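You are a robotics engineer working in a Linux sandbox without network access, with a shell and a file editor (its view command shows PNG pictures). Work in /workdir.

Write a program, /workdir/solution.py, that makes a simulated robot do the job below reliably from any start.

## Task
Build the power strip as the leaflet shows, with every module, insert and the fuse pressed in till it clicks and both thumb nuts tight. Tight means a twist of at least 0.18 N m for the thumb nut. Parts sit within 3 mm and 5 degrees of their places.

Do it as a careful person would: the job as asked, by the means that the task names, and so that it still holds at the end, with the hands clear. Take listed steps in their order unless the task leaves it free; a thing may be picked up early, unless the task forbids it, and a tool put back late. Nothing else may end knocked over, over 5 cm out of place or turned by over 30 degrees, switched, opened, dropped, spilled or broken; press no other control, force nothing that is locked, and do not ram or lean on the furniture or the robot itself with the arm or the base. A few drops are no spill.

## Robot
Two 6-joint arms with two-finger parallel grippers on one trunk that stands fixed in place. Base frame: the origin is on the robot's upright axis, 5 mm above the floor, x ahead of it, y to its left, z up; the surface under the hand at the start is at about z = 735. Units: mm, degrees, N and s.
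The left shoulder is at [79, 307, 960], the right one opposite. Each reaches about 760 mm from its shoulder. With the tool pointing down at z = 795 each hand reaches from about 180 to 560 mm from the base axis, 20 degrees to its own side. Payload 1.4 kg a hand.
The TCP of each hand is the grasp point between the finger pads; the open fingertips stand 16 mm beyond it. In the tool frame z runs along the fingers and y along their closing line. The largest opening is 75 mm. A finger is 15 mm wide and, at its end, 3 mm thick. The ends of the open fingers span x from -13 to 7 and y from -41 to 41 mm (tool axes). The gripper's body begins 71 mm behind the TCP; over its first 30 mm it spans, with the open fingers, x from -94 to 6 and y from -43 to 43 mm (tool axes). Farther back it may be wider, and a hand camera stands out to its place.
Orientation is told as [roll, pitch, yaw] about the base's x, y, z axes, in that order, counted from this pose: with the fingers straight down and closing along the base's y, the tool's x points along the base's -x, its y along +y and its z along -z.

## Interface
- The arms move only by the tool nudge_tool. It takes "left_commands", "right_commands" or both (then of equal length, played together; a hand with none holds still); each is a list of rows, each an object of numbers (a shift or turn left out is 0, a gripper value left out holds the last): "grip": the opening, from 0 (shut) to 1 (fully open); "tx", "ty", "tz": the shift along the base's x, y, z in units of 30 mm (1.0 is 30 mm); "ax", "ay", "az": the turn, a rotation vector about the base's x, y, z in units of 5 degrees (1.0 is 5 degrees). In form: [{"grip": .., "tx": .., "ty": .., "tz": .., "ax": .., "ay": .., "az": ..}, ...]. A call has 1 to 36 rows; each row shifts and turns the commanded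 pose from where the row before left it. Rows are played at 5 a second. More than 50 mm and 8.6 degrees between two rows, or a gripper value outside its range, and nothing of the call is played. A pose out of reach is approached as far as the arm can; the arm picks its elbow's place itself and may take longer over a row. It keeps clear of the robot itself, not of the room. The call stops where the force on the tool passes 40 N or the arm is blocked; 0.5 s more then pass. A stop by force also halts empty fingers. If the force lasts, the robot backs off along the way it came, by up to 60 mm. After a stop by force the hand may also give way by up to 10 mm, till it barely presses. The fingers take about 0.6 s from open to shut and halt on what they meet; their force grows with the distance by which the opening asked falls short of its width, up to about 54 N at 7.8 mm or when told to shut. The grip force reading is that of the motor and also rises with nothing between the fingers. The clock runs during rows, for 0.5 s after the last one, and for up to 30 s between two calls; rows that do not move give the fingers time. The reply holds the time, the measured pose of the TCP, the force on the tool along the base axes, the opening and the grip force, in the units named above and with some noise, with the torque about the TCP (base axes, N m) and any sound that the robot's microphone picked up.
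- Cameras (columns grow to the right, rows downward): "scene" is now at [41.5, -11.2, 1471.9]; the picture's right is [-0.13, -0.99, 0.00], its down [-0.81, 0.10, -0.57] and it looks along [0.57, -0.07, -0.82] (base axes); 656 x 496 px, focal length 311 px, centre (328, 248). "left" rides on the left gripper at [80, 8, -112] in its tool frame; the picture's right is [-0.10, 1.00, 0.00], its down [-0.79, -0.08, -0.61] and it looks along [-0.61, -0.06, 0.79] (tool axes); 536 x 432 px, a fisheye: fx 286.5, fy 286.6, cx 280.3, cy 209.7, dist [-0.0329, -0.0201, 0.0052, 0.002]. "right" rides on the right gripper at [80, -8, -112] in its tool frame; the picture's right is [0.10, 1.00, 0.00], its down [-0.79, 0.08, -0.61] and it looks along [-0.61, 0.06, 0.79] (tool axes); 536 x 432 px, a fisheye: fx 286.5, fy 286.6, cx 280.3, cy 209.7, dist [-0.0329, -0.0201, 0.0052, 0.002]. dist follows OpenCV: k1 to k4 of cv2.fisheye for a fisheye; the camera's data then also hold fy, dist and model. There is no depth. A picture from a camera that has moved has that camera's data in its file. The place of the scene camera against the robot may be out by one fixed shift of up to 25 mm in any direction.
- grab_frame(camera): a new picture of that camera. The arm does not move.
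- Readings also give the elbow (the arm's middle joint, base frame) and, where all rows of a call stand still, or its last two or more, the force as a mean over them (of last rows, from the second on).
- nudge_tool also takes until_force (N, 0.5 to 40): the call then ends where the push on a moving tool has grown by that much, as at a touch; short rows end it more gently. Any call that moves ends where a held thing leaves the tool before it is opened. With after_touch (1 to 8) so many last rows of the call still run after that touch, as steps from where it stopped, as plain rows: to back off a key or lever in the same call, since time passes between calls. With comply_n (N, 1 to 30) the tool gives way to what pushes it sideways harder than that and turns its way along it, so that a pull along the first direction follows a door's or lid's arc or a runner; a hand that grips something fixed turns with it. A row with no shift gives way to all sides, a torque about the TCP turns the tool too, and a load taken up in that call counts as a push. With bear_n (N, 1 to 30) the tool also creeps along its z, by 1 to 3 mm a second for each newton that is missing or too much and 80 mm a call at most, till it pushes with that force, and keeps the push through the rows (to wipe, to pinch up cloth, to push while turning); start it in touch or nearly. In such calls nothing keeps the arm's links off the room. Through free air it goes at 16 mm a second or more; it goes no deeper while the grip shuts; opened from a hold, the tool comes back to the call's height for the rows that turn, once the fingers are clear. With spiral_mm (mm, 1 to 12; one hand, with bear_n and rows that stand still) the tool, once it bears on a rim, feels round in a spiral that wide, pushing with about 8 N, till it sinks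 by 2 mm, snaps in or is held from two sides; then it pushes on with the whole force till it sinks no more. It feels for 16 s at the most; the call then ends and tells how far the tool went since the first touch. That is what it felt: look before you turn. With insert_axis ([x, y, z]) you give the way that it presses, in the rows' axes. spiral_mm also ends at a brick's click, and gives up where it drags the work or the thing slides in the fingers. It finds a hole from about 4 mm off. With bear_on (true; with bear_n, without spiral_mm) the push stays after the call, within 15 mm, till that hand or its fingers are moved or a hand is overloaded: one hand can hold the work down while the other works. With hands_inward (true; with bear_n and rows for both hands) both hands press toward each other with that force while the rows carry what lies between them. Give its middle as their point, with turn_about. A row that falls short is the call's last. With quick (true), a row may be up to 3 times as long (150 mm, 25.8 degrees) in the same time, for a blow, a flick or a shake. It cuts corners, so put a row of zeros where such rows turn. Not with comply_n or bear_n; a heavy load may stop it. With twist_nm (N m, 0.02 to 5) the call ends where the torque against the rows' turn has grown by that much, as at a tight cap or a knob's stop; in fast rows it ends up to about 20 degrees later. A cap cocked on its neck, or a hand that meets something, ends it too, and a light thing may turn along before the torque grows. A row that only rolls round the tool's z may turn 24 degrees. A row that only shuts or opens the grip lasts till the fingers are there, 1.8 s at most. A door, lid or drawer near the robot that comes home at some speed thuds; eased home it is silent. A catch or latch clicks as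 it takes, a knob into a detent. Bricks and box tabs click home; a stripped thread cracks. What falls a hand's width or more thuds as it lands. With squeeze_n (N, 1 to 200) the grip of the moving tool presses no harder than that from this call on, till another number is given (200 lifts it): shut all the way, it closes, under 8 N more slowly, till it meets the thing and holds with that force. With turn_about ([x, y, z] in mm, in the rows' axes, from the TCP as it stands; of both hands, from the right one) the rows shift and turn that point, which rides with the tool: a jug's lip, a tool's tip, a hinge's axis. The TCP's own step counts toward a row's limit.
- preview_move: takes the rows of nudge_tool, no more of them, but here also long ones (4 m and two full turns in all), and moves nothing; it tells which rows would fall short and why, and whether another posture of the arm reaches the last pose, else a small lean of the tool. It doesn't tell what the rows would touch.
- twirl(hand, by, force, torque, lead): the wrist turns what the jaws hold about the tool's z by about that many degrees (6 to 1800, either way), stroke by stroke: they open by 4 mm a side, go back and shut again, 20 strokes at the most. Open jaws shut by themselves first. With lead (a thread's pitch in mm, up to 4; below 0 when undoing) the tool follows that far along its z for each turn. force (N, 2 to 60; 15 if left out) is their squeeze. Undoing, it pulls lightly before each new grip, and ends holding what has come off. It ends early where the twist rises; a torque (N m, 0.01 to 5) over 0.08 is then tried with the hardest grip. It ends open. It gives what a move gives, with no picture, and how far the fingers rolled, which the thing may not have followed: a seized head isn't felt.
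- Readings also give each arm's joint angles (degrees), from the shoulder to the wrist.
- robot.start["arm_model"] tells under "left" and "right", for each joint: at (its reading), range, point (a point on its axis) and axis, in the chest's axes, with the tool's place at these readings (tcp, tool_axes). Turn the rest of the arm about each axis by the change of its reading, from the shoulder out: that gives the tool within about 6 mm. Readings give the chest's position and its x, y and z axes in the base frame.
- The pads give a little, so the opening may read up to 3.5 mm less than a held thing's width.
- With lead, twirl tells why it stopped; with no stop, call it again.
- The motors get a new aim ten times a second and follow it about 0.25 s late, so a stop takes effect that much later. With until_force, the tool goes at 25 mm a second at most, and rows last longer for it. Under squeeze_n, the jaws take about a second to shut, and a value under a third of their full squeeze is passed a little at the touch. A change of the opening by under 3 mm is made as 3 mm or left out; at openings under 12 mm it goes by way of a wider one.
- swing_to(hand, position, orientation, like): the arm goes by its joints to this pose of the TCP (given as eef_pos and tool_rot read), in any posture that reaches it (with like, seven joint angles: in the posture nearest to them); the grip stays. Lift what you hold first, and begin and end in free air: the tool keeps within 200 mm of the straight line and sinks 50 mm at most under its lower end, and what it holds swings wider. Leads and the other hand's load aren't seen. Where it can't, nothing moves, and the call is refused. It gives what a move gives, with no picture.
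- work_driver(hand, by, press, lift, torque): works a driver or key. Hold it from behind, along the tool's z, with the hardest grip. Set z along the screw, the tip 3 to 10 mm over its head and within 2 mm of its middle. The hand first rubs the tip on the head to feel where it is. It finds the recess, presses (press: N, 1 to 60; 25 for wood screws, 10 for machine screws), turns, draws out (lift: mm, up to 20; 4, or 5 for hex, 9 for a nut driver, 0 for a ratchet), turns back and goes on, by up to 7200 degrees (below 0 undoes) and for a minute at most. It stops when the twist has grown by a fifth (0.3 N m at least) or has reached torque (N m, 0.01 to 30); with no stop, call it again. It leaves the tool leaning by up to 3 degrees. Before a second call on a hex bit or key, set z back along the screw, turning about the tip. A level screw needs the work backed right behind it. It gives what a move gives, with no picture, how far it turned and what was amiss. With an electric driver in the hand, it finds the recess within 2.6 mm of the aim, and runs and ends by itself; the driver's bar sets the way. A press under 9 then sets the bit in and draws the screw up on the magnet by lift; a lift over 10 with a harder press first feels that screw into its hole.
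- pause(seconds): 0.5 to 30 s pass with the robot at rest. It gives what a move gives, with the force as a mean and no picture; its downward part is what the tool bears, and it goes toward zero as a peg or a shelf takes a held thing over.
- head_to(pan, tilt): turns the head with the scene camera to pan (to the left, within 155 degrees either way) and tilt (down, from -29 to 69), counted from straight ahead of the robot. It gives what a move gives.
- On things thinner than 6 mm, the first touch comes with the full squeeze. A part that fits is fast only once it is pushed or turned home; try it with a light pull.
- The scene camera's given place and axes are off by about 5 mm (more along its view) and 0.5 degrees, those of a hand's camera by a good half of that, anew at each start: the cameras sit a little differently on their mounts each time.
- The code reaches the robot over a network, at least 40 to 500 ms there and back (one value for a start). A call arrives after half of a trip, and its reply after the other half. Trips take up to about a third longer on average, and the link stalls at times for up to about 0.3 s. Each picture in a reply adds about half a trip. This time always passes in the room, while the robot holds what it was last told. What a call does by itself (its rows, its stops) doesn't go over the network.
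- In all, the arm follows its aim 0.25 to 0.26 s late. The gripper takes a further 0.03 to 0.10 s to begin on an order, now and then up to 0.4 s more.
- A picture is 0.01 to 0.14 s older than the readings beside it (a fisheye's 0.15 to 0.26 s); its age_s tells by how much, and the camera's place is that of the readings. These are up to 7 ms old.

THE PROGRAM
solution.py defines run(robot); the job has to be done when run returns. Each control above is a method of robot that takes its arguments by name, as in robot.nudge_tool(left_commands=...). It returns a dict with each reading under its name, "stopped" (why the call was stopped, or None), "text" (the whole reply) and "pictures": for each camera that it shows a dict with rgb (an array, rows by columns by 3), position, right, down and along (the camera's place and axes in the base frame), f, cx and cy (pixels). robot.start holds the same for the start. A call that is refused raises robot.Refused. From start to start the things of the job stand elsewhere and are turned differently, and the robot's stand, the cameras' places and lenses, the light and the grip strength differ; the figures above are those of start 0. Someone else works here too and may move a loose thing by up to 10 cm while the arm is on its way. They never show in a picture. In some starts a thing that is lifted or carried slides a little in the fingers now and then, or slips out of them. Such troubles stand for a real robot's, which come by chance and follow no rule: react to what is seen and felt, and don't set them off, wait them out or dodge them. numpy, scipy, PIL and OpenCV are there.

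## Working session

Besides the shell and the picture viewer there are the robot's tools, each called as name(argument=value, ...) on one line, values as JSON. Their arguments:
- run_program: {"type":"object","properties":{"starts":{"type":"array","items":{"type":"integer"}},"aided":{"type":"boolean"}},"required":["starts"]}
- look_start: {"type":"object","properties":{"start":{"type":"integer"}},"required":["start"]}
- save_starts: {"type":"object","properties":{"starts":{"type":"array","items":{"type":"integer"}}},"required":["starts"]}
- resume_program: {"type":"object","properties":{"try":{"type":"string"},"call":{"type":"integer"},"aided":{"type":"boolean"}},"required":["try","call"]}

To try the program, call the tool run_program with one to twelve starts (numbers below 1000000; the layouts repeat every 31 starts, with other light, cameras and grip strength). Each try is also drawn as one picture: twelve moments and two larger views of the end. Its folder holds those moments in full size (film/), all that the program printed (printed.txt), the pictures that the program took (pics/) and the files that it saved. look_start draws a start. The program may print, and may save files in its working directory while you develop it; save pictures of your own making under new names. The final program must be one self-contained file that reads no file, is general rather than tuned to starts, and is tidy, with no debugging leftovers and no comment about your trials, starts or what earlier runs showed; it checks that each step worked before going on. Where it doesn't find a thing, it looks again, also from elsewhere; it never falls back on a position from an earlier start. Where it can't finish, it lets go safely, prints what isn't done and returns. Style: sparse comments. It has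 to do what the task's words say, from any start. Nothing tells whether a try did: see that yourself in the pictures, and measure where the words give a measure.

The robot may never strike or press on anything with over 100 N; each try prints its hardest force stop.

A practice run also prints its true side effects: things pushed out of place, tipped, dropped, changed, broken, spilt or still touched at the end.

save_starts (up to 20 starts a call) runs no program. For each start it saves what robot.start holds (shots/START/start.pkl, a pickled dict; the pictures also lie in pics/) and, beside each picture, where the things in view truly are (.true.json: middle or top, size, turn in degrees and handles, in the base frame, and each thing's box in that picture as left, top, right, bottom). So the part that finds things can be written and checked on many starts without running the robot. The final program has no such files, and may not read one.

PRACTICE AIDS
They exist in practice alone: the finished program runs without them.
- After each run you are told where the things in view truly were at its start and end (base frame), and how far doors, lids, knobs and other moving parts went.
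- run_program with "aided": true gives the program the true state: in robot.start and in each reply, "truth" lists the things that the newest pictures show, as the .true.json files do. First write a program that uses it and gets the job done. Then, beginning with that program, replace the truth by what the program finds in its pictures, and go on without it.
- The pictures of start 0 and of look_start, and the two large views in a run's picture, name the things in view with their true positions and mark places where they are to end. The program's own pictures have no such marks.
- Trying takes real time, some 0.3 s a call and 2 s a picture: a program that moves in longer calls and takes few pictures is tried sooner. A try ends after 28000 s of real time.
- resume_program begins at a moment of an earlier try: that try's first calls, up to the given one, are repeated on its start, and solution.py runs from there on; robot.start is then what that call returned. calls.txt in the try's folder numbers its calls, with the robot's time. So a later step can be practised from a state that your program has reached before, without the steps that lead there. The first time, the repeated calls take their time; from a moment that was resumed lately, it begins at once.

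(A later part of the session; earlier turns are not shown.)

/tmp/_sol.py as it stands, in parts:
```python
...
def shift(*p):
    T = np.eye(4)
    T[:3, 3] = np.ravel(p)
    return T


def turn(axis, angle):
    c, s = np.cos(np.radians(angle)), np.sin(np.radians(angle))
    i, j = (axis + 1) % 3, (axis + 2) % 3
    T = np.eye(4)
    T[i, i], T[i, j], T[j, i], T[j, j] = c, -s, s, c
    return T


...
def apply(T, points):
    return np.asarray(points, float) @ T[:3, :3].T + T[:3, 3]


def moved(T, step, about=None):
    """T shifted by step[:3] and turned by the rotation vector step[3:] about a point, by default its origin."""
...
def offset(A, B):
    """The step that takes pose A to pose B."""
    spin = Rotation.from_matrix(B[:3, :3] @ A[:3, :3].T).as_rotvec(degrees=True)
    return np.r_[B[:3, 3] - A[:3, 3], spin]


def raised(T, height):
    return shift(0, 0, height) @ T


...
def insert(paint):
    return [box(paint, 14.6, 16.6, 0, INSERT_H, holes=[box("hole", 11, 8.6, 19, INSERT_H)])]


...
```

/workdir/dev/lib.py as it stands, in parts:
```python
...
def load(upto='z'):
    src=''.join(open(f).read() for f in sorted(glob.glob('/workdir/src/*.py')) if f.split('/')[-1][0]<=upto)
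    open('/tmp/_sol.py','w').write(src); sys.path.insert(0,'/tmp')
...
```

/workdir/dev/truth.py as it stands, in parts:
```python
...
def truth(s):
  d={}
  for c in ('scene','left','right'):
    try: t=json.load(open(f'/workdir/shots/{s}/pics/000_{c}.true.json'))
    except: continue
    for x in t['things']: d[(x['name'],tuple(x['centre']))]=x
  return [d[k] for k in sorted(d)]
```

```bash
cd /workdir && cat dev/kin.py dev/lib.py dev/cal1.py dev/truth.py && cat solution.py | tail -80
```

```text
import numpy as np, pickle, os, time
from scipy.spatial.transform import Rotation as Rot
R0=np.diag([-1.,1,-1])
def rpy(r,p,y): return Rot.from_euler('xyz',[r,p,y],degrees=True).as_matrix()@R0
def rv(R): return Rot.from_matrix(R).as_rotvec(degrees=True)
def rot(v): return Rot.from_rotvec(v,degrees=True).as_matrix()
def Rx(a):
    c,s=np.cos(np.radians(a)),np.sin(np.radians(a)); return np.array([[1,0,0],[0,c,-s],[0,s,c]])
def Ry(a):
    c,s=np.cos(np.radians(a)),np.sin(np.radians(a)); return np.array([[c,0,s],[0,1,0],[-s,0,c]])
def Rz(a):
    c,s=np.cos(np.radians(a)),np.sin(np.radians(a)); return np.array([[c,-s,0],[s,c,0],[0,0,1]])
SIDE={'left':1,'right':-1}
def fk(h,q):
    R=Rz(q[0]); p=np.array([60,300.*SIDE[h],960])+R@[20,0,0]
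    R=R@Ry(q[1]); p=p+R@[0,0,264]
    R=R@Ry(q[2]); p=p+R@[-60,0,245]
    R=R@Ry(q[3]); p=p+R@[0,0,74]
    R=R@Rx(q[4])@Rz(q[5]); return p+R@[44,0,166.4],R
def ik(h,p,R):
    w=np.array(p)-R@[44,0,166.4]-[60,300.*SIDE[h],960]
    a=np.degrees(np.arctan2(w[1],w[0])); M=Rz(-a)@R
    q4=np.degrees(np.arcsin(np.clip(-M[1,2],-1,1))); ph=np.degrees(np.arctan2(M[0,2],M[2,2]))%360
    q5=np.degrees(np.arctan2(M[1,0],M[1,1]))
    r=np.hypot(w[0],w[1])-20-74*np.sin(np.radians(ph)); z=w[2]-74*np.cos(np.radians(ph))
    L=np.hypot(60,245); c=(r*r+z*z-264**2-L*L)/(2*264*L)
    if abs(c)>1: return None
    e=np.arccos(c); q1=np.degrees(np.arctan2(r,z)-np.arctan2(L*np.sin(e),264+L*c)); q2=np.degrees(e+np.arctan2(60,245))
    return np.array([a,q1,q2,ph-q1-q2,q4,q5])
def okq(q): return q is not None and abs(q[3])<86 and abs(q[4])<85 and abs(q[5])<116 and 25<q[2]<170
def qread(h,j):
    s=-SIDE[h]; return np.array([s*j[0],j[1],j[3],j[4],s*(j[5]-90),s*j[6]])
class X:
    def __init__(s,robot):
        s.r=robot; s.last=robot.start; s.log=[]; s.cmd={h:s.pose(h) for h in SIDE}; s.moves=[]
    def pose(s,h): return np.array(s.last[h+'_eef_pos']),rpy(*s.last[h+'_tool_rot'])
    def play(s,h,poses,grip=None,still=2,**kw):
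        rows=[];p0,Ra=s.cmd[h]
        for p,R in poses:
            rows.append(dict(zip(['tx','ty','tz','ax','ay','az'],map(float,np.r_[(p-p0)/30,rv(R@Ra.T)/5])))); p0,Ra=p,R
        rows+=[{} for _ in range(still)]
        if grip is not None: rows[0]['grip']=grip
        s.cmd[h]=(p0,Ra)
        for i in range(0,len(rows),36):
            s.last=s.r.nudge_tool(**{h+'_commands':rows[i:i+36]},**kw)
            if s.last['stopped']: break
        p1,R1=s.pose(h); qc=ik(h,p0,Ra); qm=ik(h,p1,R1)
        s.moves.append((h,qc,qm,{k:v for k,v in s.last.items() if k not in('pictures','truth')}))
        if s.verbose: print(h[0],np.round(p0),'err',np.round(p1-p0,1),'dq',None if qc is None or qm is None else np.round(qm-qc,2),s.last[h+'_force'],s.last[h+'_finger_gap'],s.extra())
    verbose=True
    def extra(s):
        return {k:v for k,v in s.last.items() if v is not None and not k.startswith(('left_','right_','chest','head','left joints','right joints')) and k not in('t','text','truth','pictures')} or ''
    def go(s,h,p,R,**kw):
        qa=ik(h,*s.cmd[h]); qb=ik(h,p,R)
        if not okq(qb): print('unreachable',p,qb); return False
        n=1
        while True:
            P=[fk(h,qa+(qb-qa)*(.5-.5*np.cos(np.pi*i/n))) for i in range(n+1)]
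            if all(np.linalg.norm(a[0]-b[0])<45 and np.linalg.norm(rv(a[1]@b[1].T))<8.2 for a,b in zip(P,P[1:])): break
            n+=1
        s.play(h,P[1:],**kw); return True
    def rel(s,h,d,step=20,**kw):
        d=np.array(d,float); n=max(1,int(np.ceil(np.linalg.norm(d)/step))); p,R=s.cmd[h]
        s.play(h,[(p+d*(i+1)/n,R) for i in range(n)],**kw)
    def snap(s,c,tag=''):
        r=s.r.grab_frame(camera=c); s.log.append((tag,c,r,{k:v for k,v in s.last.items() if k!='pictures'})); return r
    def save(s): pickle.dump((s.log,s.moves),open('log.pkl','wb'))
import glob,pickle,sys,time
def load(upto='z'):
    src=''.join(open(f).read() for f in sorted(glob.glob('/workdir/src/*.py')) if f.split('/')[-1][0]<=upto)
    open('/tmp/_sol.py','w').write(src); sys.path.insert(0,'/tmp')
load()
from _sol import *
np.set_printoptions(precision=2,suppress=True,linewidth=160)
def overlay(view,bodies,others=(),z=2,crop=None,text=''):
    im=cv2.resize((255*(view.rgb/255.)**0.7).astype('uint8'),None,fx=z,fy=z,interpolation=cv2.INTER_CUBIC)
    U=[]
    for b in bodies:
        o=Outline(view,b,[x for x in bodies if x is not b]+list(others))
        if len(o.points)==0: continue
        uv,ac,gap,cl=o.match(view,b.pose,2); U.append(uv)
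        for p,g,c in zip(uv,gap,cl):
            cv2.circle(im,tuple(np.round(((p+.5)*z-.5)*16).astype(int)),14,(0,255,0) if c>.3 and abs(g)<.9 else (255,0,0),-1,cv2.LINE_AA,4)
    if isinstance(crop,int):
        c=(U[0].min(0)+U[0].max(0))/2 if U else view.centre; h,w=view.rgb.shape[:2]
        x0=int(np.clip(c[0]-crop/2,0,w-crop));y0=int(np.clip(c[1]-crop/2,0,h-crop)); crop=(x0,y0,x0+crop,y0+crop)
    if crop: im=im[int(crop[1]*z):int(crop[1]*z)+int((crop[3]-crop[1])*z),int(crop[0]*z):int(crop[0]*z)+int((crop[2]-crop[0])*z)]
    if view.dist is not None: im=im[::-1,::-1]
    im=im.copy(); cv2.putText(im,text,(3,14),0,.45,(255,255,0),1)
    return im
def mont(ims,cols,out='/tmp/a.png'):
    h=max(i.shape[0] for i in ims);w=max(i.shape[1] for i in ims)
    ims=[np.pad(i,((0,h-i.shape[0]),(0,w-i.shape[1]),(0,0))) for i in ims]
    while len(ims)%cols: ims.append(ims[0]*0)
    cv2.imwrite(out,np.vstack([np.hstack(ims[i:i+cols]) for i in range(0,len(ims),cols)])[...,::-1])
def toolpose(l,h):
    T=shift(l[h+'_eef_pos']); T[:3,:3]=Rotation.from_euler('xyz',l[h+'_tool_rot'],degrees=True).as_matrix()@np.diag([-1.,1,-1]); return T
def oldlog(n):
    L=pickle.load(open(glob.glob(f'/workdir/runs/{n:03d}_*/log.pkl')[0],'rb')); return L[0] if isinstance(L,tuple) else L
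import sys; sys.path.insert(0,'/workdir/dev')
from lib import *
import kin
def frames(h,q):
    F=[shift(60,300*kin.SIDE[h],960)]
    for d,ax,a in(((0,0,0),2,q[0]),((20,0,0),1,q[1]),((0,0,264),1,q[2]),((-60,0,245),1,q[3]),((0,0,74),0,q[4]),((0,0,0),2,q[5])): F.append(F[-1]@shift(d)@turn(ax,a))
    return F,F[-1]@shift(44,0,166.4)
def basis(h,q):
    F,T=frames(h,q); C=[]
    for f in F:
        for k in range(3): C.append(np.r_[f[:3,k],0,0,0]*4)
        for k in range(3): C.append(np.r_[np.radians(np.cross(f[:3,k],T[:3,3]-f[:3,3])),f[:3,k]]*1.5)
    return np.array(C).T
if __name__=='__main__':
  s=int(sys.argv[1]); L,M=pickle.load(open(f'/workdir/runs/008_start{s}/log.pkl','rb')); st=pickle.load(open(f'/workdir/runs/008_start{s}/start.pkl','rb'))
  c=[t for t in st['truth'] if t['name']=='module channel'][0]; S=c['size'][0]/368; TC=shift(*c['centre'][:2],c['foot_top_z'][0])@turn(2,c['yaw'])
  dq={(m[0],m[3]['t']):m[2]-m[1] for m in M if m[1] is not None and m[2] is not None}
  out=[]
  for h in('left','right'):
    E=[e for e in L if e[1]==h]
    mounts=[inv(toolpose(l,h))@View.given_pose(r['pictures'][h]) for _,_,r,l in E]; m=moved(mounts[0],np.mean([offset(mounts[0],x) for x in mounts],0)); D=[]
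    for _,_,r,l in E[:8]:
        v=View(r['pictures'][h],m); b=Body(finger_solids(75),np.eye(4)); D.append(refine(v,b.at(sweep(v,b,8)[0]),stiffness([4,4,4,.01,.01,.01])).pose[:3,3])
    print(np.median(D,0),np.std(D,0)); m=shift(-np.median(D,0))@m
    H=np.eye(42);g=np.zeros(42)
    for ps in range(2):
      for _,_,r,l in (E[:15] if ps==0 else E):
        q=kin.qread(h,l[h+'_joint angles']); P=frames(h,q)[1]; B=basis(h,q); Pt=moved(P,B@np.linalg.solve(H,g))
        v=View(r['pictures'][h],Pt@m,[Body(finger_solids(75),Pt)]); b=Body(SHAPES['channel'],TC,S)
        T1,sc=sweep(v,b,35,heights=(-10,0,10),turns=(-2,0,2),grain=3); f=refine(v,b.at(T1),stiffness([15,15,15,4,4,4]),radii=(6,4,3,2))
        if f.share<.8 or f.count<150: continue
        Tt=TC@inv(f.pose)@Pt; e=offset(P,Tt); W=stiffness([2,2,2,.5,.5,.5])
        H+=B.T@W@B; g+=B.T@W@e
        if ps: out.append(dict(h=h,q=q,e=e,dq=dq.get((h,l['t'])),f=f,P=P,Tt=Tt,pic=r['pictures'][h],m=m,S=S,TC=TC))
  print(len(out),np.round([o['f'].share for o in out],2)[::4])
  pickle.dump(out,open(f'/workdir/dev/cal{s}.pkl','wb'))
import json
def truth(s):
  d={}
  for c in ('scene','left','right'):
    try: t=json.load(open(f'/workdir/shots/{s}/pics/000_{c}.true.json'))
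    except: continue
    for x in t['things']: d[(x['name'],tuple(x['centre']))]=x
  return [d[k] for k in sorted(d)]
def rot(v): return Rot.from_rotvec(v,degrees=True).as_matrix()
def Rx(a):
    c,s=np.cos(np.radians(a)),np.sin(np.radians(a)); return np.array([[1,0,0],[0,c,-s],[0,s,c]])
def Ry(a):
    c,s=np.cos(np.radians(a)),np.sin(np.radians(a)); return np.array([[c,0,s],[0,1,0],[-s,0,c]])
def Rz(a):
    c,s=np.cos(np.radians(a)),np.sin(np.radians(a)); return np.array([[c,-s,0],[s,c,0],[0,0,1]])
SIDE={'left':1,'right':-1}
def fk(h,q):
    R=Rz(q[0]); p=np.array([60,300.*SIDE[h],960])+R@[20,0,0]
    R=R@Ry(q[1]); p=p+R@[0,0,264]
    R=R@Ry(q[2]); p=p+R@[-60,0,245]
    R=R@Ry(q[3]); p=p+R@[0,0,74]
    R=R@Rx(q[4])@Rz(q[5]); return p+R@[44,0,166.4],R
def ik(h,p,R):
    w=np.array(p)-R@[44,0,166.4]-[60,300.*SIDE[h],960]
    a=np.degrees(np.arctan2(w[1],w[0])); M=Rz(-a)@R
    q4=np.degrees(np.arcsin(np.clip(-M[1,2],-1,1))); ph=np.degrees(np.arctan2(M[0,2],M[2,2]))%360
    q5=np.degrees(np.arctan2(M[1,0],M[1,1]))
    r=np.hypot(w[0],w[1])-20-74*np.sin(np.radians(ph)); z=w[2]-74*np.cos(np.radians(ph))
    L=np.hypot(60,245); c=(r*r+z*z-264**2-L*L)/(2*264*L)
    if abs(c)>1: return None
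    e=np.arccos(c); q1=np.degrees(np.arctan2(r,z)-np.arctan2(L*np.sin(e),264+L*c)); q2=np.degrees(e+np.arctan2(60,245))
    return np.array([a,q1,q2,ph-q1-q2,q4,q5])
def okq(q): return q is not None and abs(q[3])<86 and abs(q[4])<85 and abs(q[5])<116 and 25<q[2]<170
def qread(h,j):
    s=-SIDE[h]; return np.array([s*j[0],j[1],j[3],j[4],s*(j[5]-90),s*j[6]])
class X:
    def __init__(s,robot):
        s.r=robot; s.last=robot.start; s.log=[]; s.cmd={h:s.pose(h) for h in SIDE}; s.moves=[]
    def pose(s,h): return np.array(s.last[h+'_eef_pos']),rpy(*s.last[h+'_tool_rot'])
    def play(s,h,poses,grip=None,still=2,**kw):
        rows=[];p0,Ra=s.cmd[h]
        for p,R in poses:
            rows.append(dict(zip(['tx','ty','tz','ax','ay','az'],map(float,np.r_[(p-p0)/30,rv(R@Ra.T)/5])))); p0,Ra=p,R
        rows+=[{} for _ in range(still)]
        if grip is not None: rows[0]['grip']=grip
        s.cmd[h]=(p0,Ra)
        for i in range(0,len(rows),36):
            s.last=s.r.nudge_tool(**{h+'_commands':rows[i:i+36]},**kw)
            if s.last['stopped']: break
        p1,R1=s.pose(h); qc=ik(h,p0,Ra); qm=ik(h,p1,R1)
        s.moves.append((h,qc,qm,{k:v for k,v in s.last.items() if k not in('pictures','truth')}))
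        if s.verbose: print(h[0],np.round(p0),'err',np.round(p1-p0,1),'dq',None if qc is None or qm is None else np.round(qm-qc,2),s.last[h+'_force'],s.last[h+'_finger_gap'],s.extra())
    verbose=True
    def extra(s):
        return {k:v for k,v in s.last.items() if v is not None and not k.startswith(('left_','right_','chest','head','left joints','right joints')) and k not in('t','text','truth','pictures')} or ''
    def go(s,h,p,R,**kw):
        qa=ik(h,*s.cmd[h]); qb=ik(h,p,R)
        if not okq(qb): print('unreachable',p,qb); return False
        n=1
        while True:
            P=[fk(h,qa+(qb-qa)*(.5-.5*np.cos(np.pi*i/n))) for i in range(n+1)]
            if all(np.linalg.norm(a[0]-b[0])<45 and np.linalg.norm(rv(a[1]@b[1].T))<8.2 for a,b in zip(P,P[1:])): break
            n+=1
        s.play(h,P[1:],**kw); return True
    def rel(s,h,d,step=20,**kw):
        d=np.array(d,float); n=max(1,int(np.ceil(np.linalg.norm(d)/step))); p,R=s.cmd[h]
        s.play(h,[(p+d*(i+1)/n,R) for i in range(n)],**kw)
    def snap(s,c,tag=''):
        r=s.r.grab_frame(camera=c); s.log.append((tag,c,r,{k:v for k,v in s.last.items() if k!='pictures'})); return r
    def save(s): pickle.dump((s.log,s.moves),open('log.pkl','wb'))
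def run(robot):
    x=X(robot); x.verbose=False; rng=np.random.default_rng(0)
    c=[t for t in robot.start['truth'] if t['name']=='module channel'][0]; print(c)
    pickle.dump(robot.start,open('start.pkl','wb'))
    x.go('right',[250,-480,980],rpy(0,0,-40))
    for h in SIDE:
        s=SIDE[h]; n=0
        while n<36:
            p=np.array(c['centre'])+[rng.uniform(-150,20),s*rng.uniform(0,230),rng.uniform(90,170)]
            R=Rz(-s*rng.uniform(-40,130))@Ry(-rng.uniform(-15,40))@Rx(rng.uniform(-15,15))@R0
            q=ik(h,p,R)
            if not okq(q) or abs(q[4])>45 or (p+R@[80,0,-112])[0]<270: continue
            n+=1; x.go(h,p,R,still=3); x.snap(h,'cal')
            if x.extra(): print(x.extra())
            if n%4==0:
                x.rel(h,rng.normal(size=3)*10,still=3); x.snap(h,'cal2')
        x.go(h,[250,480*s,980],rpy(0,0,40*s))
    x.save()
```

View /workdir/start0/pics/000_scene.png

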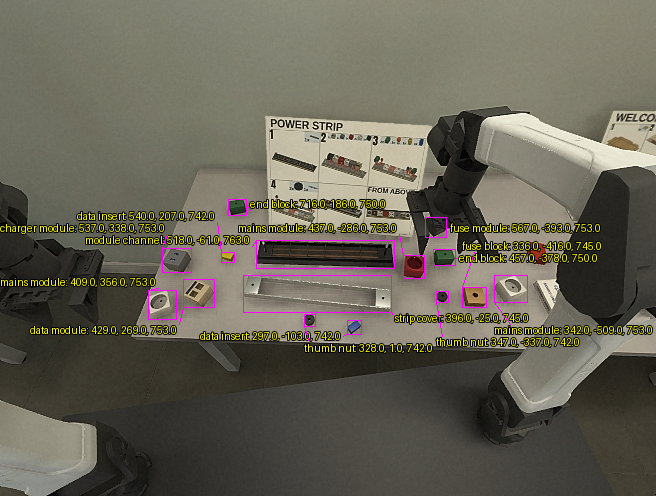

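```bash
cd /workdir && python3 -c "
import sys; sys.path.insert(0,'dev')
from truth import truth
for s in (2,5):
  for t in truth(s): print({k:v for k,v in t.items() if k not in ('box','boxes')})
  print()
"; ls pics shots/2/pics; which gcc g++ cc; python3 -c "import numba" ; python3 -c "import mujoco"; python3 --version; nproc
```

```text
{'name': 'charger module', 'centre': [498.0, 366.0, 753.0], 'size': [51.0, 49.0, 39.0], 'yaw': 141.0, 'tilt': 0, 'foot_top_z': [733.0, 772.0]}
{'name': 'data insert', 'centre': [520.0, 107.0, 741.0], 'size': [16.0, 18.0, 31.0], 'yaw': -79.0, 'tilt': 90, 'foot_top_z': [733.0, 749.0]}
{'name': 'data insert', 'centre': [601.0, 238.0, 741.0], 'size': [16.0, 18.0, 31.0], 'yaw': 22.0, 'tilt': 90, 'foot_top_z': [733.0, 749.0]}
{'name': 'data module', 'centre': [389.0, 335.0, 753.0], 'size': [51.0, 49.0, 39.0], 'yaw': -58.0, 'tilt': 0, 'foot_top_z': [733.0, 772.0]}
{'name': 'end block', 'centre': [237.0, -70.0, 750.0], 'size': [32.0, 49.0, 32.0], 'yaw': -121.0, 'tilt': 0, 'foot_top_z': [733.0, 766.0]}
{'name': 'end block', 'centre': [520.0, -215.0, 750.0], 'size': [32.0, 49.0, 32.0], 'yaw': 8.0, 'tilt': 0, 'foot_top_z': [733.0, 766.0]}
{'name': 'fuse block', 'centre': [287.0, -398.0, 744.0], 'size': [47.0, 47.0, 22.0], 'yaw': -93.0, 'tilt': 0, 'foot_top_z': [733.0, 755.0]}
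{'name': 'fuse carrier', 'centre': [239.0, -279.0, 742.0], 'size': [19.0, 19.0, 35.0], 'yaw': 123.0, 'tilt': 81, 'foot_top_z': [728.0, 756.0]}
{'name': 'fuse module', 'centre': [379.0, -460.0, 753.0], 'size': [51.0, 49.0, 39.0], 'yaw': 89.0, 'tilt': 0, 'foot_top_z': [733.0, 772.0]}
{'name': 'mains module', 'centre': [381.0, -365.0, 753.0], 'size': [51.0, 49.0, 39.0], 'yaw': -127.0, 'tilt': 0, 'foot_top_z': [733.0, 772.0]}
{'name': 'mains module', 'centre': [416.0, 206.0, 753.0], 'size': [51.0, 49.0, 39.0], 'yaw': 113.0, 'tilt': 0, 'foot_top_z': [733.0, 772.0]}
{'name': 'mains module', 'centre': [574.0, -387.0, 753.0], 'size': [51.0, 49.0, 39.0], 'yaw': -44.0, 'tilt': 0, 'foot_top_z': [733.0, 772.0]}
{'name': 'module channel', 'centre': [435.0, -65.0, 763.0], 'size': [397.0, 82.0, 59.0], 'yaw': -92.0, 'tilt': 0, 'foot_top_z': [733.0, 793.0]}
{'name': 'strip cover', 'centre': [334.0, -71.0, 745.0], 'size': [389.0, 56.0, 22.0], 'yaw': -92.0, 'tilt': 0, 'foot_top_z': [733.0, 756.0]}
{'name': 'thumb nut', 'centre': [250.0, -221.0, 741.0], 'size': [27.0, 26.0, 16.0], 'yaw': -104.0, 'tilt': 0, 'foot_top_z': [733.0, 750.0]}
{'name': 'thumb nut', 'centre': [513.0, -74.0, 741.0], 'size': [27.0, 26.0, 16.0], 'yaw': 145.0, 'tilt': 0, 'foot_top_z': [733.0, 750.0]}

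{'name': 'charger module', 'centre': [463.0, 306.0, 761.0], 'size': [44.0, 42.0, 34.0], 'yaw': 86.0, 'tilt': 0, 'foot_top_z': [744.0, 778.0]}
{'name': 'data insert', 'centre': [390.0, 252.0, 751.0], 'size': [14.0, 16.0, 27.0], 'yaw': 0.0, 'tilt': 90, 'foot_top_z': [744.0, 758.0]}
{'name': 'data insert', 'centre': [453.0, 232.0, 751.0], 'size': [14.0, 16.0, 27.0], 'yaw': 56.0, 'tilt': 90, 'foot_top_z': [744.0, 758.0]}
{'name': 'data module', 'centre': [502.0, 431.0, 761.0], 'size': [44.0, 42.0, 34.0], 'yaw': 151.0, 'tilt': 0, 'foot_top_z': [744.0, 778.0]}
{'name': 'end block', 'centre': [474.0, -218.0, 759.0], 'size': [28.0, 42.0, 28.0], 'yaw': 55.0, 'tilt': 0, 'foot_top_z': [745.0, 773.0]}
{'name': 'end block', 'centre': [628.0, 205.0, 759.0], 'size': [28.0, 42.0, 28.0], 'yaw': 176.0, 'tilt': 0, 'foot_top_z': [745.0, 773.0]}
{'name': 'fuse block', 'centre': [291.0, -310.0, 754.0], 'size': [41.0, 41.0, 19.0], 'yaw': -103.0, 'tilt': 0, 'foot_top_z': [744.0, 763.0]}
{'name': 'fuse carrier', 'centre': [262.0, -211.0, 752.0], 'size': [17.0, 17.0, 30.0], 'yaw': -141.0, 'tilt': 81, 'foot_top_z': [740.0, 764.0]}
{'name': 'fuse module', 'centre': [472.0, -301.0, 761.0], 'size': [44.0, 42.0, 34.0], 'yaw': -18.0, 'tilt': 0, 'foot_top_z': [744.0, 778.0]}
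{'name': 'mains module', 'centre': [380.0, -302.0, 761.0], 'size': [44.0, 42.0, 34.0], 'yaw': -141.0, 'tilt': 0, 'foot_top_z': [744.0, 778.0]}
{'name': 'mains module', 'centre': [543.0, -159.0, 761.0], 'size': [44.0, 42.0, 34.0], 'yaw': -125.0, 'tilt': 0, 'foot_top_z': [744.0, 778.0]}
{'name': 'mains module', 'centre': [543.0, 327.0, 761.0], 'size': [44.0, 42.0, 34.0], 'yaw': -31.0, 'tilt': 0, 'foot_top_z': [744.0, 778.0]}
{'name': 'module channel', 'centre': [470.0, 6.0, 770.0], 'size': [345.0, 71.0, 52.0], 'yaw': -106.0, 'tilt': 0, 'foot_top_z': [745.0, 796.0]}
{'name': 'strip cover', 'centre': [363.0, 28.0, 754.0], 'size': [337.0, 49.0, 19.0], 'yaw': -108.0, 'tilt': 0, 'foot_top_z': [744.0, 764.0]}
{'name': 'thumb nut', 'centre': [278.0, -44.0, 752.0], 'size': [24.0, 23.0, 14.0], 'yaw': 167.0, 'tilt': 0, 'foot_top_z': [744.0, 759.0]}
{'name': 'thumb nut', 'centre': [323.0, -174.0, 752.0], 'size': [24.0, 23.0, 14.0], 'yaw': 172.0, 'tilt': 0, 'foot_top_z': [744.0, 759.0]}

pics:

shots/2/pics:
000_left.json
000_left.png
000_left.true.json
000_right.json
000_right.png
000_right.true.json
000_scene.json
000_scene.png
000_scene.true.json
Python 3.13.15
2which: no gcc in (/usr/local/sbin:/usr/local/bin:/usr/sbin:/usr/bin:/sbin:/bin)
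which: no g++ in (/usr/local/sbin:/usr/local/bin:/usr/sbin:/usr/bin:/sbin:/bin)
which: no cc in (/usr/local/sbin:/usr/local/bin:/usr/sbin:/usr/bin:/sbin:/bin)
Traceback (most recent call last):
  File "<string>", line 1, in <module>
    import numba
ModuleNotFoundError: No module named 'numba'
```

```bash
cd /workdir && cat > src/e_arm.py <<'EOF'
# ---------------------------------------------------------------- arms

LINKS = [((0, 0, 0), 2), ((20, 0, 0), 1), ((0, 0, 264), 1), ((-60, 0, 245), 1), ((0, 0, 74), 0), ((0, 0, 0), 2)]
TCP = np.array([44, 0, 166.4])
LOWEST, HIGHEST = np.array([-125, -75, 22, -88, -87, -117]), np.array([125, 110, 174, 88, 87, 117])
SPRING = np.radians([80, 80, 80, 10, 10, 10])   # N m per degree between a joint and its aim
DRAG = np.array([0.2, 0.8, 0.5, 0.4, 0.4, 0.4])  # degrees by which friction keeps a joint behind its aim
DOWN = np.diag([-1.0, 1, -1, 1])
OPEN = 75.0


def shoulder(side):
    return np.array([60.0, 300 * side, 960])


def frames(side, q):
    """The frames of the base, the six links and the tool."""
    chain = [shift(shoulder(side))]
    for (link, axis), a in zip(LINKS, q):
        chain.append(chain[-1] @ shift(link) @ turn(axis, a))
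    return chain + [chain[-1] @ shift(TCP)]


def inverse(side, T):
    """Joint angles for one tool pose or many, and by how many degrees they keep off the joints' ends."""
    R = T[..., :3, :3]
    w = T[..., :3, 3] - R @ TCP - shoulder(side)
    swing = np.arctan2(w[..., 1], w[..., 0])
    c, s = np.cos(swing)[..., None], np.sin(swing)[..., None]
    out, left = c * R[..., 0, :] + s * R[..., 1, :], c * R[..., 1, :] - s * R[..., 0, :]
    pitch = np.arctan2(out[..., 2], R[..., 2, 2]) % (2 * np.pi)
    r, z = np.hypot(w[..., 0], w[..., 1]) - 20 - 74 * np.sin(pitch), w[..., 2] - 74 * np.cos(pitch)
    upper, fore = 264, np.hypot(60, 245)
    cosine = (r * r + z * z - upper ** 2 - fore ** 2) / (2 * upper * fore)
    bend = np.arccos(np.clip(cosine, -1, 1))
    lift = np.arctan2(r, z) - np.arctan2(fore * np.sin(bend), upper + fore * np.cos(bend))
    elbow = bend + np.arctan2(60, 245)
    q = np.degrees(np.stack([swing, lift, elbow, pitch - lift - elbow, np.arcsin(np.clip(-left[..., 2], -1, 1)),
                             np.arctan2(left[..., 0], left[..., 1])], -1))
    return q, np.minimum(q - LOWEST, HIGHEST - q).min(-1)


def twist(frame, axis, point):
    """How a point moves and turns for 1 mm along (axis 0 to 2) or 1 degree about (3 to 5) an axis of a frame."""
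    direction = frame[:3, axis % 3]
    if axis < 3:
        return np.r_[direction, 0, 0, 0]
    return np.r_[np.radians(np.cross(direction, point - frame[:3, 3])), direction]


def strain(side, q, force, point):
    """How far the joints' aims have to lie beyond q to exert a force at a point given in the tool frame."""
    chain = frames(side, q)
    point = apply(chain[-1], point)
    torques = [np.cross(point - f[:3, 3], force) @ f[:3, axis] / 1000 for f, (_, axis) in zip(chain[1:], LINKS)]
    return np.array(torques) / SPRING


def line(A, B, stride):
    """Poses from A (left out) to B, about so many millimetres apart."""
    step = offset(A, B)
    n = int(np.ceil(max(norm(step[:3]), 4 * norm(step[3:]), 1e-3) / stride))
    return [moved(A, step * (i + 1) / n) for i in range(n)]


class Arm:
    """Moves one arm in terms of its own readings, making up for the friction in its joints."""

    def __init__(self, robot, name):
        self.robot, self.name, self.side = robot, name, 1 if name == "left" else -1
        self.read(robot.start)
        self.aim = self.q.copy()
        self.drag = np.array([-DRAG, DRAG])

    def read(self, reply):
        pose = shift(reply[self.name + "_eef_pos"])
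        pose[:3, :3] = Rotation.from_euler("xyz", reply[self.name + "_tool_rot"], degrees=True).as_matrix()
        self.reply, self.pose = reply, pose @ DOWN
        self.q = inverse(self.side, self.pose)[0]
        self.gap = reply[self.name + "_finger_gap"]
        self.force = np.array(reply[self.name + "_force"])

    def play(self, aims, gap=None, rest=1, **options):
        """Sends the joints' aims, one to a row."""
        rows = []
        for aim in np.clip(aims, LOWEST, HIGHEST):
            for n in itertools.count(1):
                poses = [frames(self.side, q)[-1] for q in np.linspace(self.aim, aim, n + 1)]
                steps = np.array([offset(a, b) for a, b in zip(poses, poses[1:])])
                if norm(steps[:, :3], axis=1).max() < 48 and norm(steps[:, 3:], axis=1).max() < 8.4:
                    break
            rows += [dict(zip(("tx", "ty", "tz", "ax", "ay", "az"), map(float, step / [30, 30, 30, 5, 5, 5])))
                     for step in steps]
            self.aim = aim
        rows += [{} for _ in range(rest)]
        if gap is not None:
            rows[0]["grip"] = float(np.clip(gap / OPEN, 0, 1))
        for first in range(0, len(rows), 36):
            self.read(self.robot.nudge_tool(**{self.name + "_commands": rows[first:first + 36]}, **options))
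            if self.reply["stopped"]:
                break

    def lead(self, path):
        """Aims that run ahead of a path of joint angles by the drag of each joint."""
        aims, ahead, last = [], self.aim - self.q, self.q
        for q in path:
            ahead = np.where(q - last > 0.02, self.drag[1], np.where(q - last < -0.02, self.drag[0], ahead))
            last = np.where(np.abs(q - last) > 0.02, q, last)
            aims.append(last + ahead)
        return aims

    def follow(self, path, **options):
        before = self.q
        self.play(self.lead(path), **options)

    def swing(self, goal, **options):
        n = 2 + int(np.abs(goal - self.q).max() / 5)
        self.follow([self.q + (goal - self.q) * (1 - np.cos(np.pi * (i + 1) / n)) / 2 for i in range(n)], **options)


EOF
cat > dev/build.sh <<'EOF'
#!/bin/bash
# build.sh [experiment file]: src/*.py (+ experiment) -> solution.py
cd /workdir; cat src/*.py $@ > solution.py; python3 -c "import ast;ast.parse(open('solution.py').read())" && wc -l solution.py
EOF
chmod +x dev/build.sh
cat > dev/e1.py <<'EOF'
import pickle
np.set_printoptions(precision=2,suppress=True,linewidth=200)
def run(robot):
    a=Arm(robot,'right'); rng=np.random.default_rng(0); log=[]
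    def rec(tag,g,q0):
        log.append((tag,g,q0,a.aim.copy(),a.q.copy(),{k:v for k,v in a.reply.items() if k not in('pictures','truth')}))
    for k in range(8):
        while True:
            T=shift(rng.uniform(330,520),rng.uniform(-400,-100),rng.uniform(850,870))@turn(2,rng.uniform(-60,110))@turn(1,rng.uniform(-25,25))@DOWN
            g,m=inverse(a.side,T)
            if m>4: break
        q0=a.q; a.swing(g); rec('swing',g,q0)
        for i in range(2): q0=a.q; a.follow([g]); rec('fix',g,q0)
        for j in range(3):
            T=moved(T,rng.normal(size=6)*[1.5,1.5,1.5,.5,.5,.5]); g=inverse(a.side,T)[0]
            q0=a.q; a.follow([g]); rec('small',g,q0)
            q0=a.q; a.follow([g]); rec('fix',g,q0)
        q0=a.q; a.read(robot.pause(seconds=5)); rec('pause',g,q0)
        for j in range(2):
            P=line(T,raised(T,-10),3); T=P[-1]; q0=a.q; Q=inverse(a.side,np.array(P))[0]; a.follow(Q); rec('down',Q[-1],q0)
    print(a.reply['text'])
    r=a.reply; a.read(robot.swing_to(hand='right',position=list(r['right_eef_pos']),orientation=list(r['right_tool_rot']))); print(a.reply['text'])
    pickle.dump(log,open('log.pkl','wb'))
EOF
dev/build.sh dev/e1.py
```

```text
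612 solution.py
```

run_program(starts=[2,5], aided=true)

```text
start 2: the program ran to its end; ended at 166 s after 98 calls; force stops 0; side effects: none; picture: runs/009_start2/film.png
truly, at the start (base frame, mm): module channel middle [435.0, -65.0, 763.0], turned -92.0 degrees; end block middle [237.0, -70.0, 750.0], turned -121.0 degrees; end block middle [520.0, -215.0, 750.0], turned 8.0 degrees; strip cover middle [334.0, -71.0, 745.0], turned -92.0 degrees; fuse module middle [379.0, -460.0, 753.0], turned 89.0 degrees; mains module middle [416.0, 206.0, 753.0], turned 113.0 degrees; mains module middle [381.0, -365.0, 753.0], turned -127.0 degrees; mains module middle [574.0, -387.0, 753.0], turned -44.0 degrees; charger module middle [498.0, 366.0, 753.0], turned 141.0 degrees; data module middle [389.0, 335.0, 753.0], turned -58.0 degrees; data insert middle [520.0, 107.0, 741.0], turned -79.0 degrees; data insert middle [601.0, 238.0, 741.0], turned 22.0 degrees; fuse carrier middle [239.0, -279.0, 742.0], turned 123.0 degrees; thumb nut middle [513.0, -74.0, 741.0], turned 145.0 degrees; thumb nut middle [250.0, -221.0, 741.0], turned -104.0 degrees; fuse block middle [287.0, -398.0, 744.0], turned -93.0 degrees
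truly, at the end (base frame, mm): module channel middle [435.0, -65.0, 763.0], turned -92.0 degrees; end block middle [237.0, -70.0, 750.0], turned -121.0 degrees; end block middle [520.0, -215.0, 750.0], turned 8.0 degrees; strip cover middle [334.0, -71.0, 745.0], turned -92.0 degrees; fuse module middle [379.0, -460.0, 753.0], turned 89.0 degrees; mains module middle [416.0, 206.0, 753.0], turned 113.0 degrees; mains module middle [381.0, -365.0, 753.0], turned -127.0 degrees; mains module middle [574.0, -387.0, 753.0], turned -44.0 degrees; charger module middle [498.0, 366.0, 753.0], turned 141.0 degrees; data module middle [389.0, 335.0, 753.0], turned -58.0 degrees; data insert middle [520.0, 107.0, 741.0], turned -79.0 degrees; data insert middle [601.0, 238.0, 741.0], turned 22.0 degrees; fuse carrier middle [239.0, -279.0, 742.0], turned 123.0 degrees; thumb nut middle [513.0, -74.0, 741.0], turned 145.0 degrees; thumb nut middle [250.0, -221.0, 741.0], turned -104.0 degrees; power strip leaflet middle [659.0, -77.0, 866.0], turned -93.0 degrees
t: 165.4
left_eef_pos: [295.3, 413.7, 950.7]
left_tool_rot: [0.9, 0.0, 0.4]
left_force: [-0.8, 0.1, 0.1]
left_ft_torque: [0.0, -0.05, 0.01]
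left_finger_gap: 75.1
left_grip_force: 0.1
left_joint angles: [-21.7, 6.5, 0.0, 104.4, 68.7, 90.8, -21.4]
left_elbow: [106.0, 318.0, 1222.1]
right_eef_pos: [505.9, -175.0, 846.8]
right_tool_rot: [0.9, -19.6, -19.0]
right_force: [-0.5, 0.2, 0.9]
right_ft_torque: [0.01, 0.02, 0.02]
right_finger_gap: 75.1
right_grip_force: 0.0
right_joint angles: [16.4, 39.4, 0.0, 81.6, 42.3, 100.4, 33.7]
right_elbow: [240.0, -246.9, 1163.9]
right joints allow a turn about the tool's z of: [80.0, -160.0]
chest position: [0.1, 0.1, 960.0]
chest axes: [[1.0, 0.0, 0.0], [0.0, 1.0, 0.0], [0.0, 0.0, 1.0]]
head pan, tilt: [-5.3, 63.6]
t: 166.2
left_eef_pos: [295.3, 413.7, 950.7]
left_tool_rot: [0.9, 0.0, 0.4]
left_force: [-0.2, 0.1, -0.5]
left_ft_torque: [0.01, 0.0, 0.01]
left_finger_gap: 75.1
left_grip_force: 0.0
left_joint angles: [-21.7, 6.5, 0.0, 104.4, 68.7, 90.8, -21.4]
left_elbow: [106.0, 318.0, 1222.1]
right_eef_pos: [506.2, -175.1, 847.7]
right_tool_rot: [1.0, -19.7, -19.1]
right_force: [0.0, 0.1, 0.5]
right_ft_torque: [0.0, 0.02, 0.0]
right_finger_gap: 75.1
right_grip_force: 0.1
right_joint angles: [16.4, 39.3, 0.0, 81.6, 42.3, 100.4, 33.7]
right_elbow: [240.0, -246.9, 1163.9]
chest position: [0.1, 0.1, 960.0]
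chest axes: [[1.0, 0.0, 0.0], [0.0, 1.0, 0.0], [0.0, 0.0, 1.0]]
head pan, tilt: [-5.3, 63.6]

start 5: the program ran to its end; ended at 163 s after 98 calls; force stops 0; side effects: none; picture: runs/009_start5/film.png
truly, at the start (base frame, mm): module channel middle [470.0, 6.0, 770.0], turned -106.0 degrees; end block middle [628.0, 205.0, 759.0], turned 176.0 degrees; end block middle [474.0, -218.0, 759.0], turned 55.0 degrees; strip cover middle [363.0, 28.0, 754.0], turned -108.0 degrees; fuse module middle [472.0, -301.0, 761.0], turned -18.0 degrees; mains module middle [543.0, 327.0, 761.0], turned -31.0 degrees; mains module middle [543.0, -159.0, 761.0], turned -125.0 degrees; mains module middle [380.0, -302.0, 761.0], turned -141.0 degrees; charger module middle [463.0, 306.0, 761.0], turned 86.0 degrees; data module middle [502.0, 431.0, 761.0], turned 151.0 degrees; data insert middle [390.0, 252.0, 751.0], turned 0.0 degrees; data insert middle [453.0, 232.0, 751.0], turned 56.0 degrees; fuse carrier middle [262.0, -211.0, 752.0], turned -141.0 degrees; thumb nut middle [323.0, -174.0, 752.0], turned 172.0 degrees; thumb nut middle [278.0, -44.0, 752.0], turned 167.0 degrees; fuse block middle [291.0, -310.0, 754.0], turned -103.0 degrees
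truly, at the end (base frame, mm): module channel middle [470.0, 6.0, 770.0], turned -106.0 degrees; end block middle [628.0, 205.0, 759.0], turned 176.0 degrees; end block middle [474.0, -218.0, 759.0], turned 55.0 degrees; strip cover middle [363.0, 28.0, 754.0], turned -108.0 degrees; fuse module middle [472.0, -301.0, 761.0], turned -18.0 degrees; mains module middle [543.0, 327.0, 761.0], turned -31.0 degrees; mains module middle [543.0, -159.0, 761.0], turned -125.0 degrees; mains module middle [380.0, -302.0, 761.0], turned -141.0 degrees; charger module middle [463.0, 306.0, 761.0], turned 86.0 degrees; data module middle [502.0, 431.0, 761.0], turned 151.0 degrees; data insert middle [390.0, 252.0, 751.0], turned 0.0 degrees; data insert middle [453.0, 232.0, 751.0], turned 56.0 degrees; fuse carrier middle [262.0, -211.0, 752.0], turned -141.0 degrees; thumb nut middle [323.0, -174.0, 752.0], turned 172.0 degrees; thumb nut middle [278.0, -44.0, 752.0], turned 167.0 degrees; power strip leaflet middle [732.0, -46.0, 877.0], turned -102.0 degrees
t: 162.0
left_eef_pos: [258.4, 472.0, 983.6]
left_tool_rot: [0.7, -0.2, 0.3]
left_force: [0.5, -0.5, 0.1]
left_ft_torque: [-0.01, -0.01, 0.04]
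left_finger_gap: 75.0
left_grip_force: 0.1
left_joint angles: [-35.2, 4.9, 0.0, 98.6, 75.9, 90.4, -34.9]
left_elbow: [95.0, 325.1, 1223.0]
right_eef_pos: [505.2, -175.0, 848.1]
right_tool_rot: [0.9, -19.2, -19.1]
right_force: [-0.4, 0.1, 0.5]
right_ft_torque: [-0.04, 0.04, 0.02]
right_finger_gap: 75.0
right_grip_force: 0.1
right_joint angles: [16.4, 39.5, 0.0, 81.1, 43.0, 100.2, 33.8]
right_elbow: [240.0, -247.2, 1164.0]
right joints allow a turn about the tool's z of: [80.0, -160.0]
chest position: [-0.0, 0.1, 959.9]
chest axes: [[1.0, 0.0, 0.0], [0.0, 1.0, 0.0], [0.0, 0.0, 1.0]]
head pan, tilt: [-2.9, 53.7]
t: 162.8
left_eef_pos: [258.4, 472.0, 983.6]
left_tool_rot: [0.7, -0.2, 0.3]
left_force: [0.1, 0.1, 0.0]
left_ft_torque: [-0.04, -0.03, -0.03]
left_finger_gap: 75.0
left_grip_force: 0.0
left_joint angles: [-35.2, 4.9, 0.0, 98.6, 75.9, 90.4, -34.9]
left_elbow: [95.0, 325.1, 1223.0]
right_eef_pos: [505.3, -175.3, 848.5]
right_tool_rot: [1.0, -19.2, -19.1]
right_force: [-0.7, -1.5, -0.3]
right_ft_torque: [0.01, -0.01, 0.01]
right_finger_gap: 75.0
right_grip_force: 0.0
right_joint angles: [16.3, 39.5, 0.0, 81.1, 43.1, 100.2, 33.8]
right_elbow: [240.0, -247.2, 1164.0]
chest position: [-0.0, 0.1, 959.9]
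chest axes: [[1.0, 0.0, 0.0], [0.0, 1.0, 0.0], [0.0, 0.0, 1.0]]
head pan, tilt: [-2.9, 53.7]
```

```bash
cd /workdir && cat > /tmp/t.py <<'EOF'
import sys; sys.path.insert(0,'/workdir/dev')
from lib import *
for s in (2,5):
  L=pickle.load(open(f'/workdir/runs/009_start{s}/log.pkl','rb'))
  for tag,g,q0,aim,q,r in L[:(26 if s==2 else 13)]:
    print(f'{tag:6s}','mv',q-q0,'aim-q',aim-q,'err',offset(frames(-1,g)[-1],frames(-1,q)[-1])[:3])
  for t in('swing','small','fix','down'):
    E=np.array([offset(frames(-1,g)[-1],frames(-1,q)[-1]) for tag,g,q0,aim,q,r in L if tag==t]); print(t,E.mean(0),E.std(0))
EOF
python3 /tmp/t.py
```

```text
swing  mv [-25.13  30.39 -21.01   2.08 -10.39  30.89] aim-q [-0.44  0.81 -0.24  0.13 -0.63  0.25] err [0.28 1.06 0.98]
fix    mv [-0.29  0.26  0.44 -0.33 -0.34 -0.45] aim-q [-0.15  0.56  0.33 -0.35 -0.29 -0.1 ] err [-1.22  0.06 -2.02]
fix    mv [ 0.17 -0.14 -0.23  0.3   0.07  0.37] aim-q [ 0.08 -0.9  -0.45  0.16  0.45  0.33] err [-0.72  1.16 -0.12]
small  mv [ 0.11 -0.7   1.15 -1.17  0.01  0.44] aim-q [ 0.26 -1.14  0.48 -0.43  0.54  0.54] err [-0.87  0.11 -2.04]
fix    mv [ 0.04 -0.22 -0.16 -0.2   0.29  0.44] aim-q [ 0.21 -0.92 -0.36 -0.24  0.25  0.1 ] err [ 1.13 -0.59 -0.74]
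small  mv [-0.33 -0.34  0.67 -0.66  0.23 -0.45] aim-q [-0.15 -0.99  0.51 -0.2   0.55 -0.18] err [ 0.37 -0.1  -1.31]
fix    mv [ 0.15  0.04 -0.05  0.59  0.01  0.23] aim-q [ 0.1  -1.03  0.55  0.01  0.54  0.39] err [-1.53  1.4  -0.71]
small  mv [ 0.08  0.29 -1.44  1.17  0.16  0.27] aim-q [ 0.02  0.59  0.2  -0.11  0.5   0.59] err [1.05 0.58 1.52]
fix    mv [-0.24 -0.16  0.68 -0.44 -0.06 -0.05] aim-q [-0.05 -0.85  0.52 -0.47  0.57  0.64] err [-0.35 -0.62  0.02]
pause  mv [0. 0. 0. 0. 0. 0.] aim-q [-0.05 -0.85  0.52 -0.47  0.57  0.64] err [-0.35 -0.62  0.02]
down   mv [ 0.28  0.5   1.44 -2.02  0.05  0.48] aim-q [ 0.07  0.93  0.22 -0.26  0.51  0.16] err [-0.35  1.38 -0.08]
down   mv [-0.22  0.85  1.02 -1.64  0.22 -0.44] aim-q [-0.11  0.83  0.22 -0.38  0.29 -0.19] err [-1.55 -0.72 -0.78]
swing  mv [  39.55  -12.03   19.2   -13.96   34.01 -125.89] aim-q [ 0.14 -0.89  0.16 -0.25  0.38 -0.87] err [-1.77 -0.42 -1.87]
fix    mv [-0.19 -0.05 -0.24  0.29  0.   -0.44] aim-q [-0.08 -0.84 -0.61  0.26  0.38 -0.43] err [-0.87 -1.42 -0.57]
fix    mv [ 0.16  0.01 -0.12 -0.25  0.05 -0.  ] aim-q [ 0.16 -0.85 -0.49 -0.29  0.33 -0.43] err [ 0.33  0.28 -0.17]
small  mv [ 0.03 -0.24  1.38 -1.05 -0.01 -0.21] aim-q [ 0.28 -0.67 -0.33  0.2   0.48 -0.35] err [-1.88 -1.35 -2.56]
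fix    mv [ 0.02  0.13 -0.5   0.38  0.1   0.2 ] aim-q [ 0.26  0.8  -0.83  0.63  0.38  0.25] err [-0.88 -0.95 -1.26]
small  mv [ 0.02  0.22 -0.11  0.1  -0.22 -0.99] aim-q [ 0.27  0.67 -0.67  0.44 -0.28 -0.35] err [-0.9  -0.68 -1.68]
fix    mv [-0.02 -0.14 -0.25 -0.07  0.16  0.16] aim-q [ 0.29 -0.79 -0.42  0.51  0.37  0.29] err [ 0.9  -0.28  0.42]
small  mv [ 0.3  -0.13 -0.14  0.55 -0.24  0.29] aim-q [ 0.26 -0.98 -0.42  0.55 -0.63  0.44] err [ 0.99 -0.55 -0.5 ]
fix    mv [ 0.05 -0.12  0.36  0.34 -0.28  0.36] aim-q [ 0.21 -0.86  0.22  0.21 -0.35  0.08] err [-2.31 -1.15 -1.4 ]
pause  mv [ 0.01 -0.03  0.02  0.01 -0.    0.01] aim-q [ 0.21 -0.83  0.2   0.2  -0.35  0.07] err [-2.41 -1.15 -1.3 ]
down   mv [ 0.02  1.01  0.78 -2.05  0.14 -0.45] aim-q [ 0.19  0.73  0.31 -0.4   0.31 -0.28] err [-0.91 -0.65 -1.  ]
down   mv [ 0.03  1.04  0.82 -2.   -0.09  0.15] aim-q [ 0.16  0.71  0.27 -0.22 -0.4   0.37] err [-0.81 -0.15 -1.4 ]
swing  mv [ -0.34  -8.31   6.27   7.08 -11.76  28.49] aim-q [-0.34 -0.93  0.37  0.36 -0.49  0.44] err [-1.06  0.04 -0.88]
fix    mv [ 0.   -0.02 -0.16 -0.25 -0.06  0.3 ] aim-q [-0.35 -0.91 -0.47 -0.18 -0.43  0.14] err [ 0.34  1.14 -0.68]
swing [-0.62  0.1  -0.91 -0.11  0.16  0.07] [0.78 0.8  0.79 0.1  0.07 0.21]
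small [-0.65 -0.16 -1.46 -0.05  0.18 -0.04] [0.91 0.62 1.29 0.14 0.21 0.15]
fix [-0.46  0.02 -0.9   0.01  0.13 -0.02] [1.16 0.78 1.17 0.14 0.25 0.13]
down [-1.02 -0.03 -1.37 -0.04  0.22 -0.04] [0.58 0.57 0.93 0.16 0.18 0.12]
swing  mv [-41.86  34.6  -23.23   0.63 -10.66  14.04] aim-q [-0.47  0.51 -0.53  0.12 -0.37  0.44] err [-1.62  2.26 -1.52]
fix    mv [-0.11 -0.12 -0.04 -0.71 -0.03  0.26] aim-q [-0.36 -0.96 -0.49  0.04  0.46  0.18] err [ 1.68  1.06 -1.52]
fix    mv [ 0.   -0.23  0.01  0.45  0.23 -0.14] aim-q [-0.36 -0.73 -0.5   0.39  0.23 -0.48] err [0.08 0.66 0.28]
small  mv [ 0.32 -0.79  1.74 -1.5  -0.12  0.71] aim-q [ 0.   -0.87 -0.15  0.13 -0.35  0.25] err [-1.17  1.81 -3.04]
fix    mv [-0.24 -0.01 -0.49  0.54  0.19 -0.24] aim-q [-0.16 -0.87 -0.67  0.38  0.26 -0.3 ] err [-1.17 -0.49 -1.04]
small  mv [-0.18  0.05  0.17 -0.46  0.47  0.16] aim-q [-0.27 -1.33  0.7  -0.58  0.32  0.41] err [-0.73  0.4  -2.61]
fix    mv [ 0.01 -0.14  0.22 -0.12 -0.04  0.21] aim-q [-0.27 -1.19  0.48 -0.46 -0.44  0.21] err [-0.93  0.7  -2.51]
small  mv [-0.11  0.   -1.44  1.51  0.21  0.37] aim-q [-0.17 -0.88  0.13 -0.12  0.27  0.3 ] err [ 0.85 -1.32  1.92]
fix    mv [ 0.19 -0.06  0.99 -0.82 -0.32 -0.22] aim-q [ 0.13 -0.82  0.14 -0.1  -0.21 -0.28] err [-0.55  1.08 -1.38]
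pause  mv [-0.   -0.02  0.06 -0.04  0.   -0.  ] aim-q [ 0.13 -0.8   0.09 -0.06 -0.21 -0.28] err [-0.65  1.08 -1.48]
down   mv [-0.08  0.57  1.29 -2.13  0.3   0.36] aim-q [-0.19  0.9  -0.06  0.26  0.29  0.16] err [-0.05 -0.22 -1.98]
down   mv [-0.14  0.99  0.46 -1.34 -0.45 -0.25] aim-q [-0.05  0.65  0.5  -0.17 -0.06 -0.39] err [ 0.75 -0.22 -0.88]
swing  mv [  39.4   -12.13   19.18  -13.72   34.38 -126.54] aim-q [ 0.34 -0.97  0.46 -0.28  0.46 -0.42] err [ 0.03 -0.92 -1.37]
swing [-0.7   0.05 -0.88  0.03  0.18  0.04] [0.86 1.36 0.92 0.09 0.19 0.19]
small [-0.05 -0.37 -0.88 -0.03  0.18 -0.05] [1.02 0.98 1.42 0.15 0.27 0.11]
fix [-0.41 -0.17 -0.82 -0.02  0.18  0.01] [0.77 0.78 0.92 0.13 0.2  0.15]
down [-0.84 -0.23 -0.7  -0.05  0.27 -0.01] [0.76 0.72 0.87 0.22 0.23 0.21]
```

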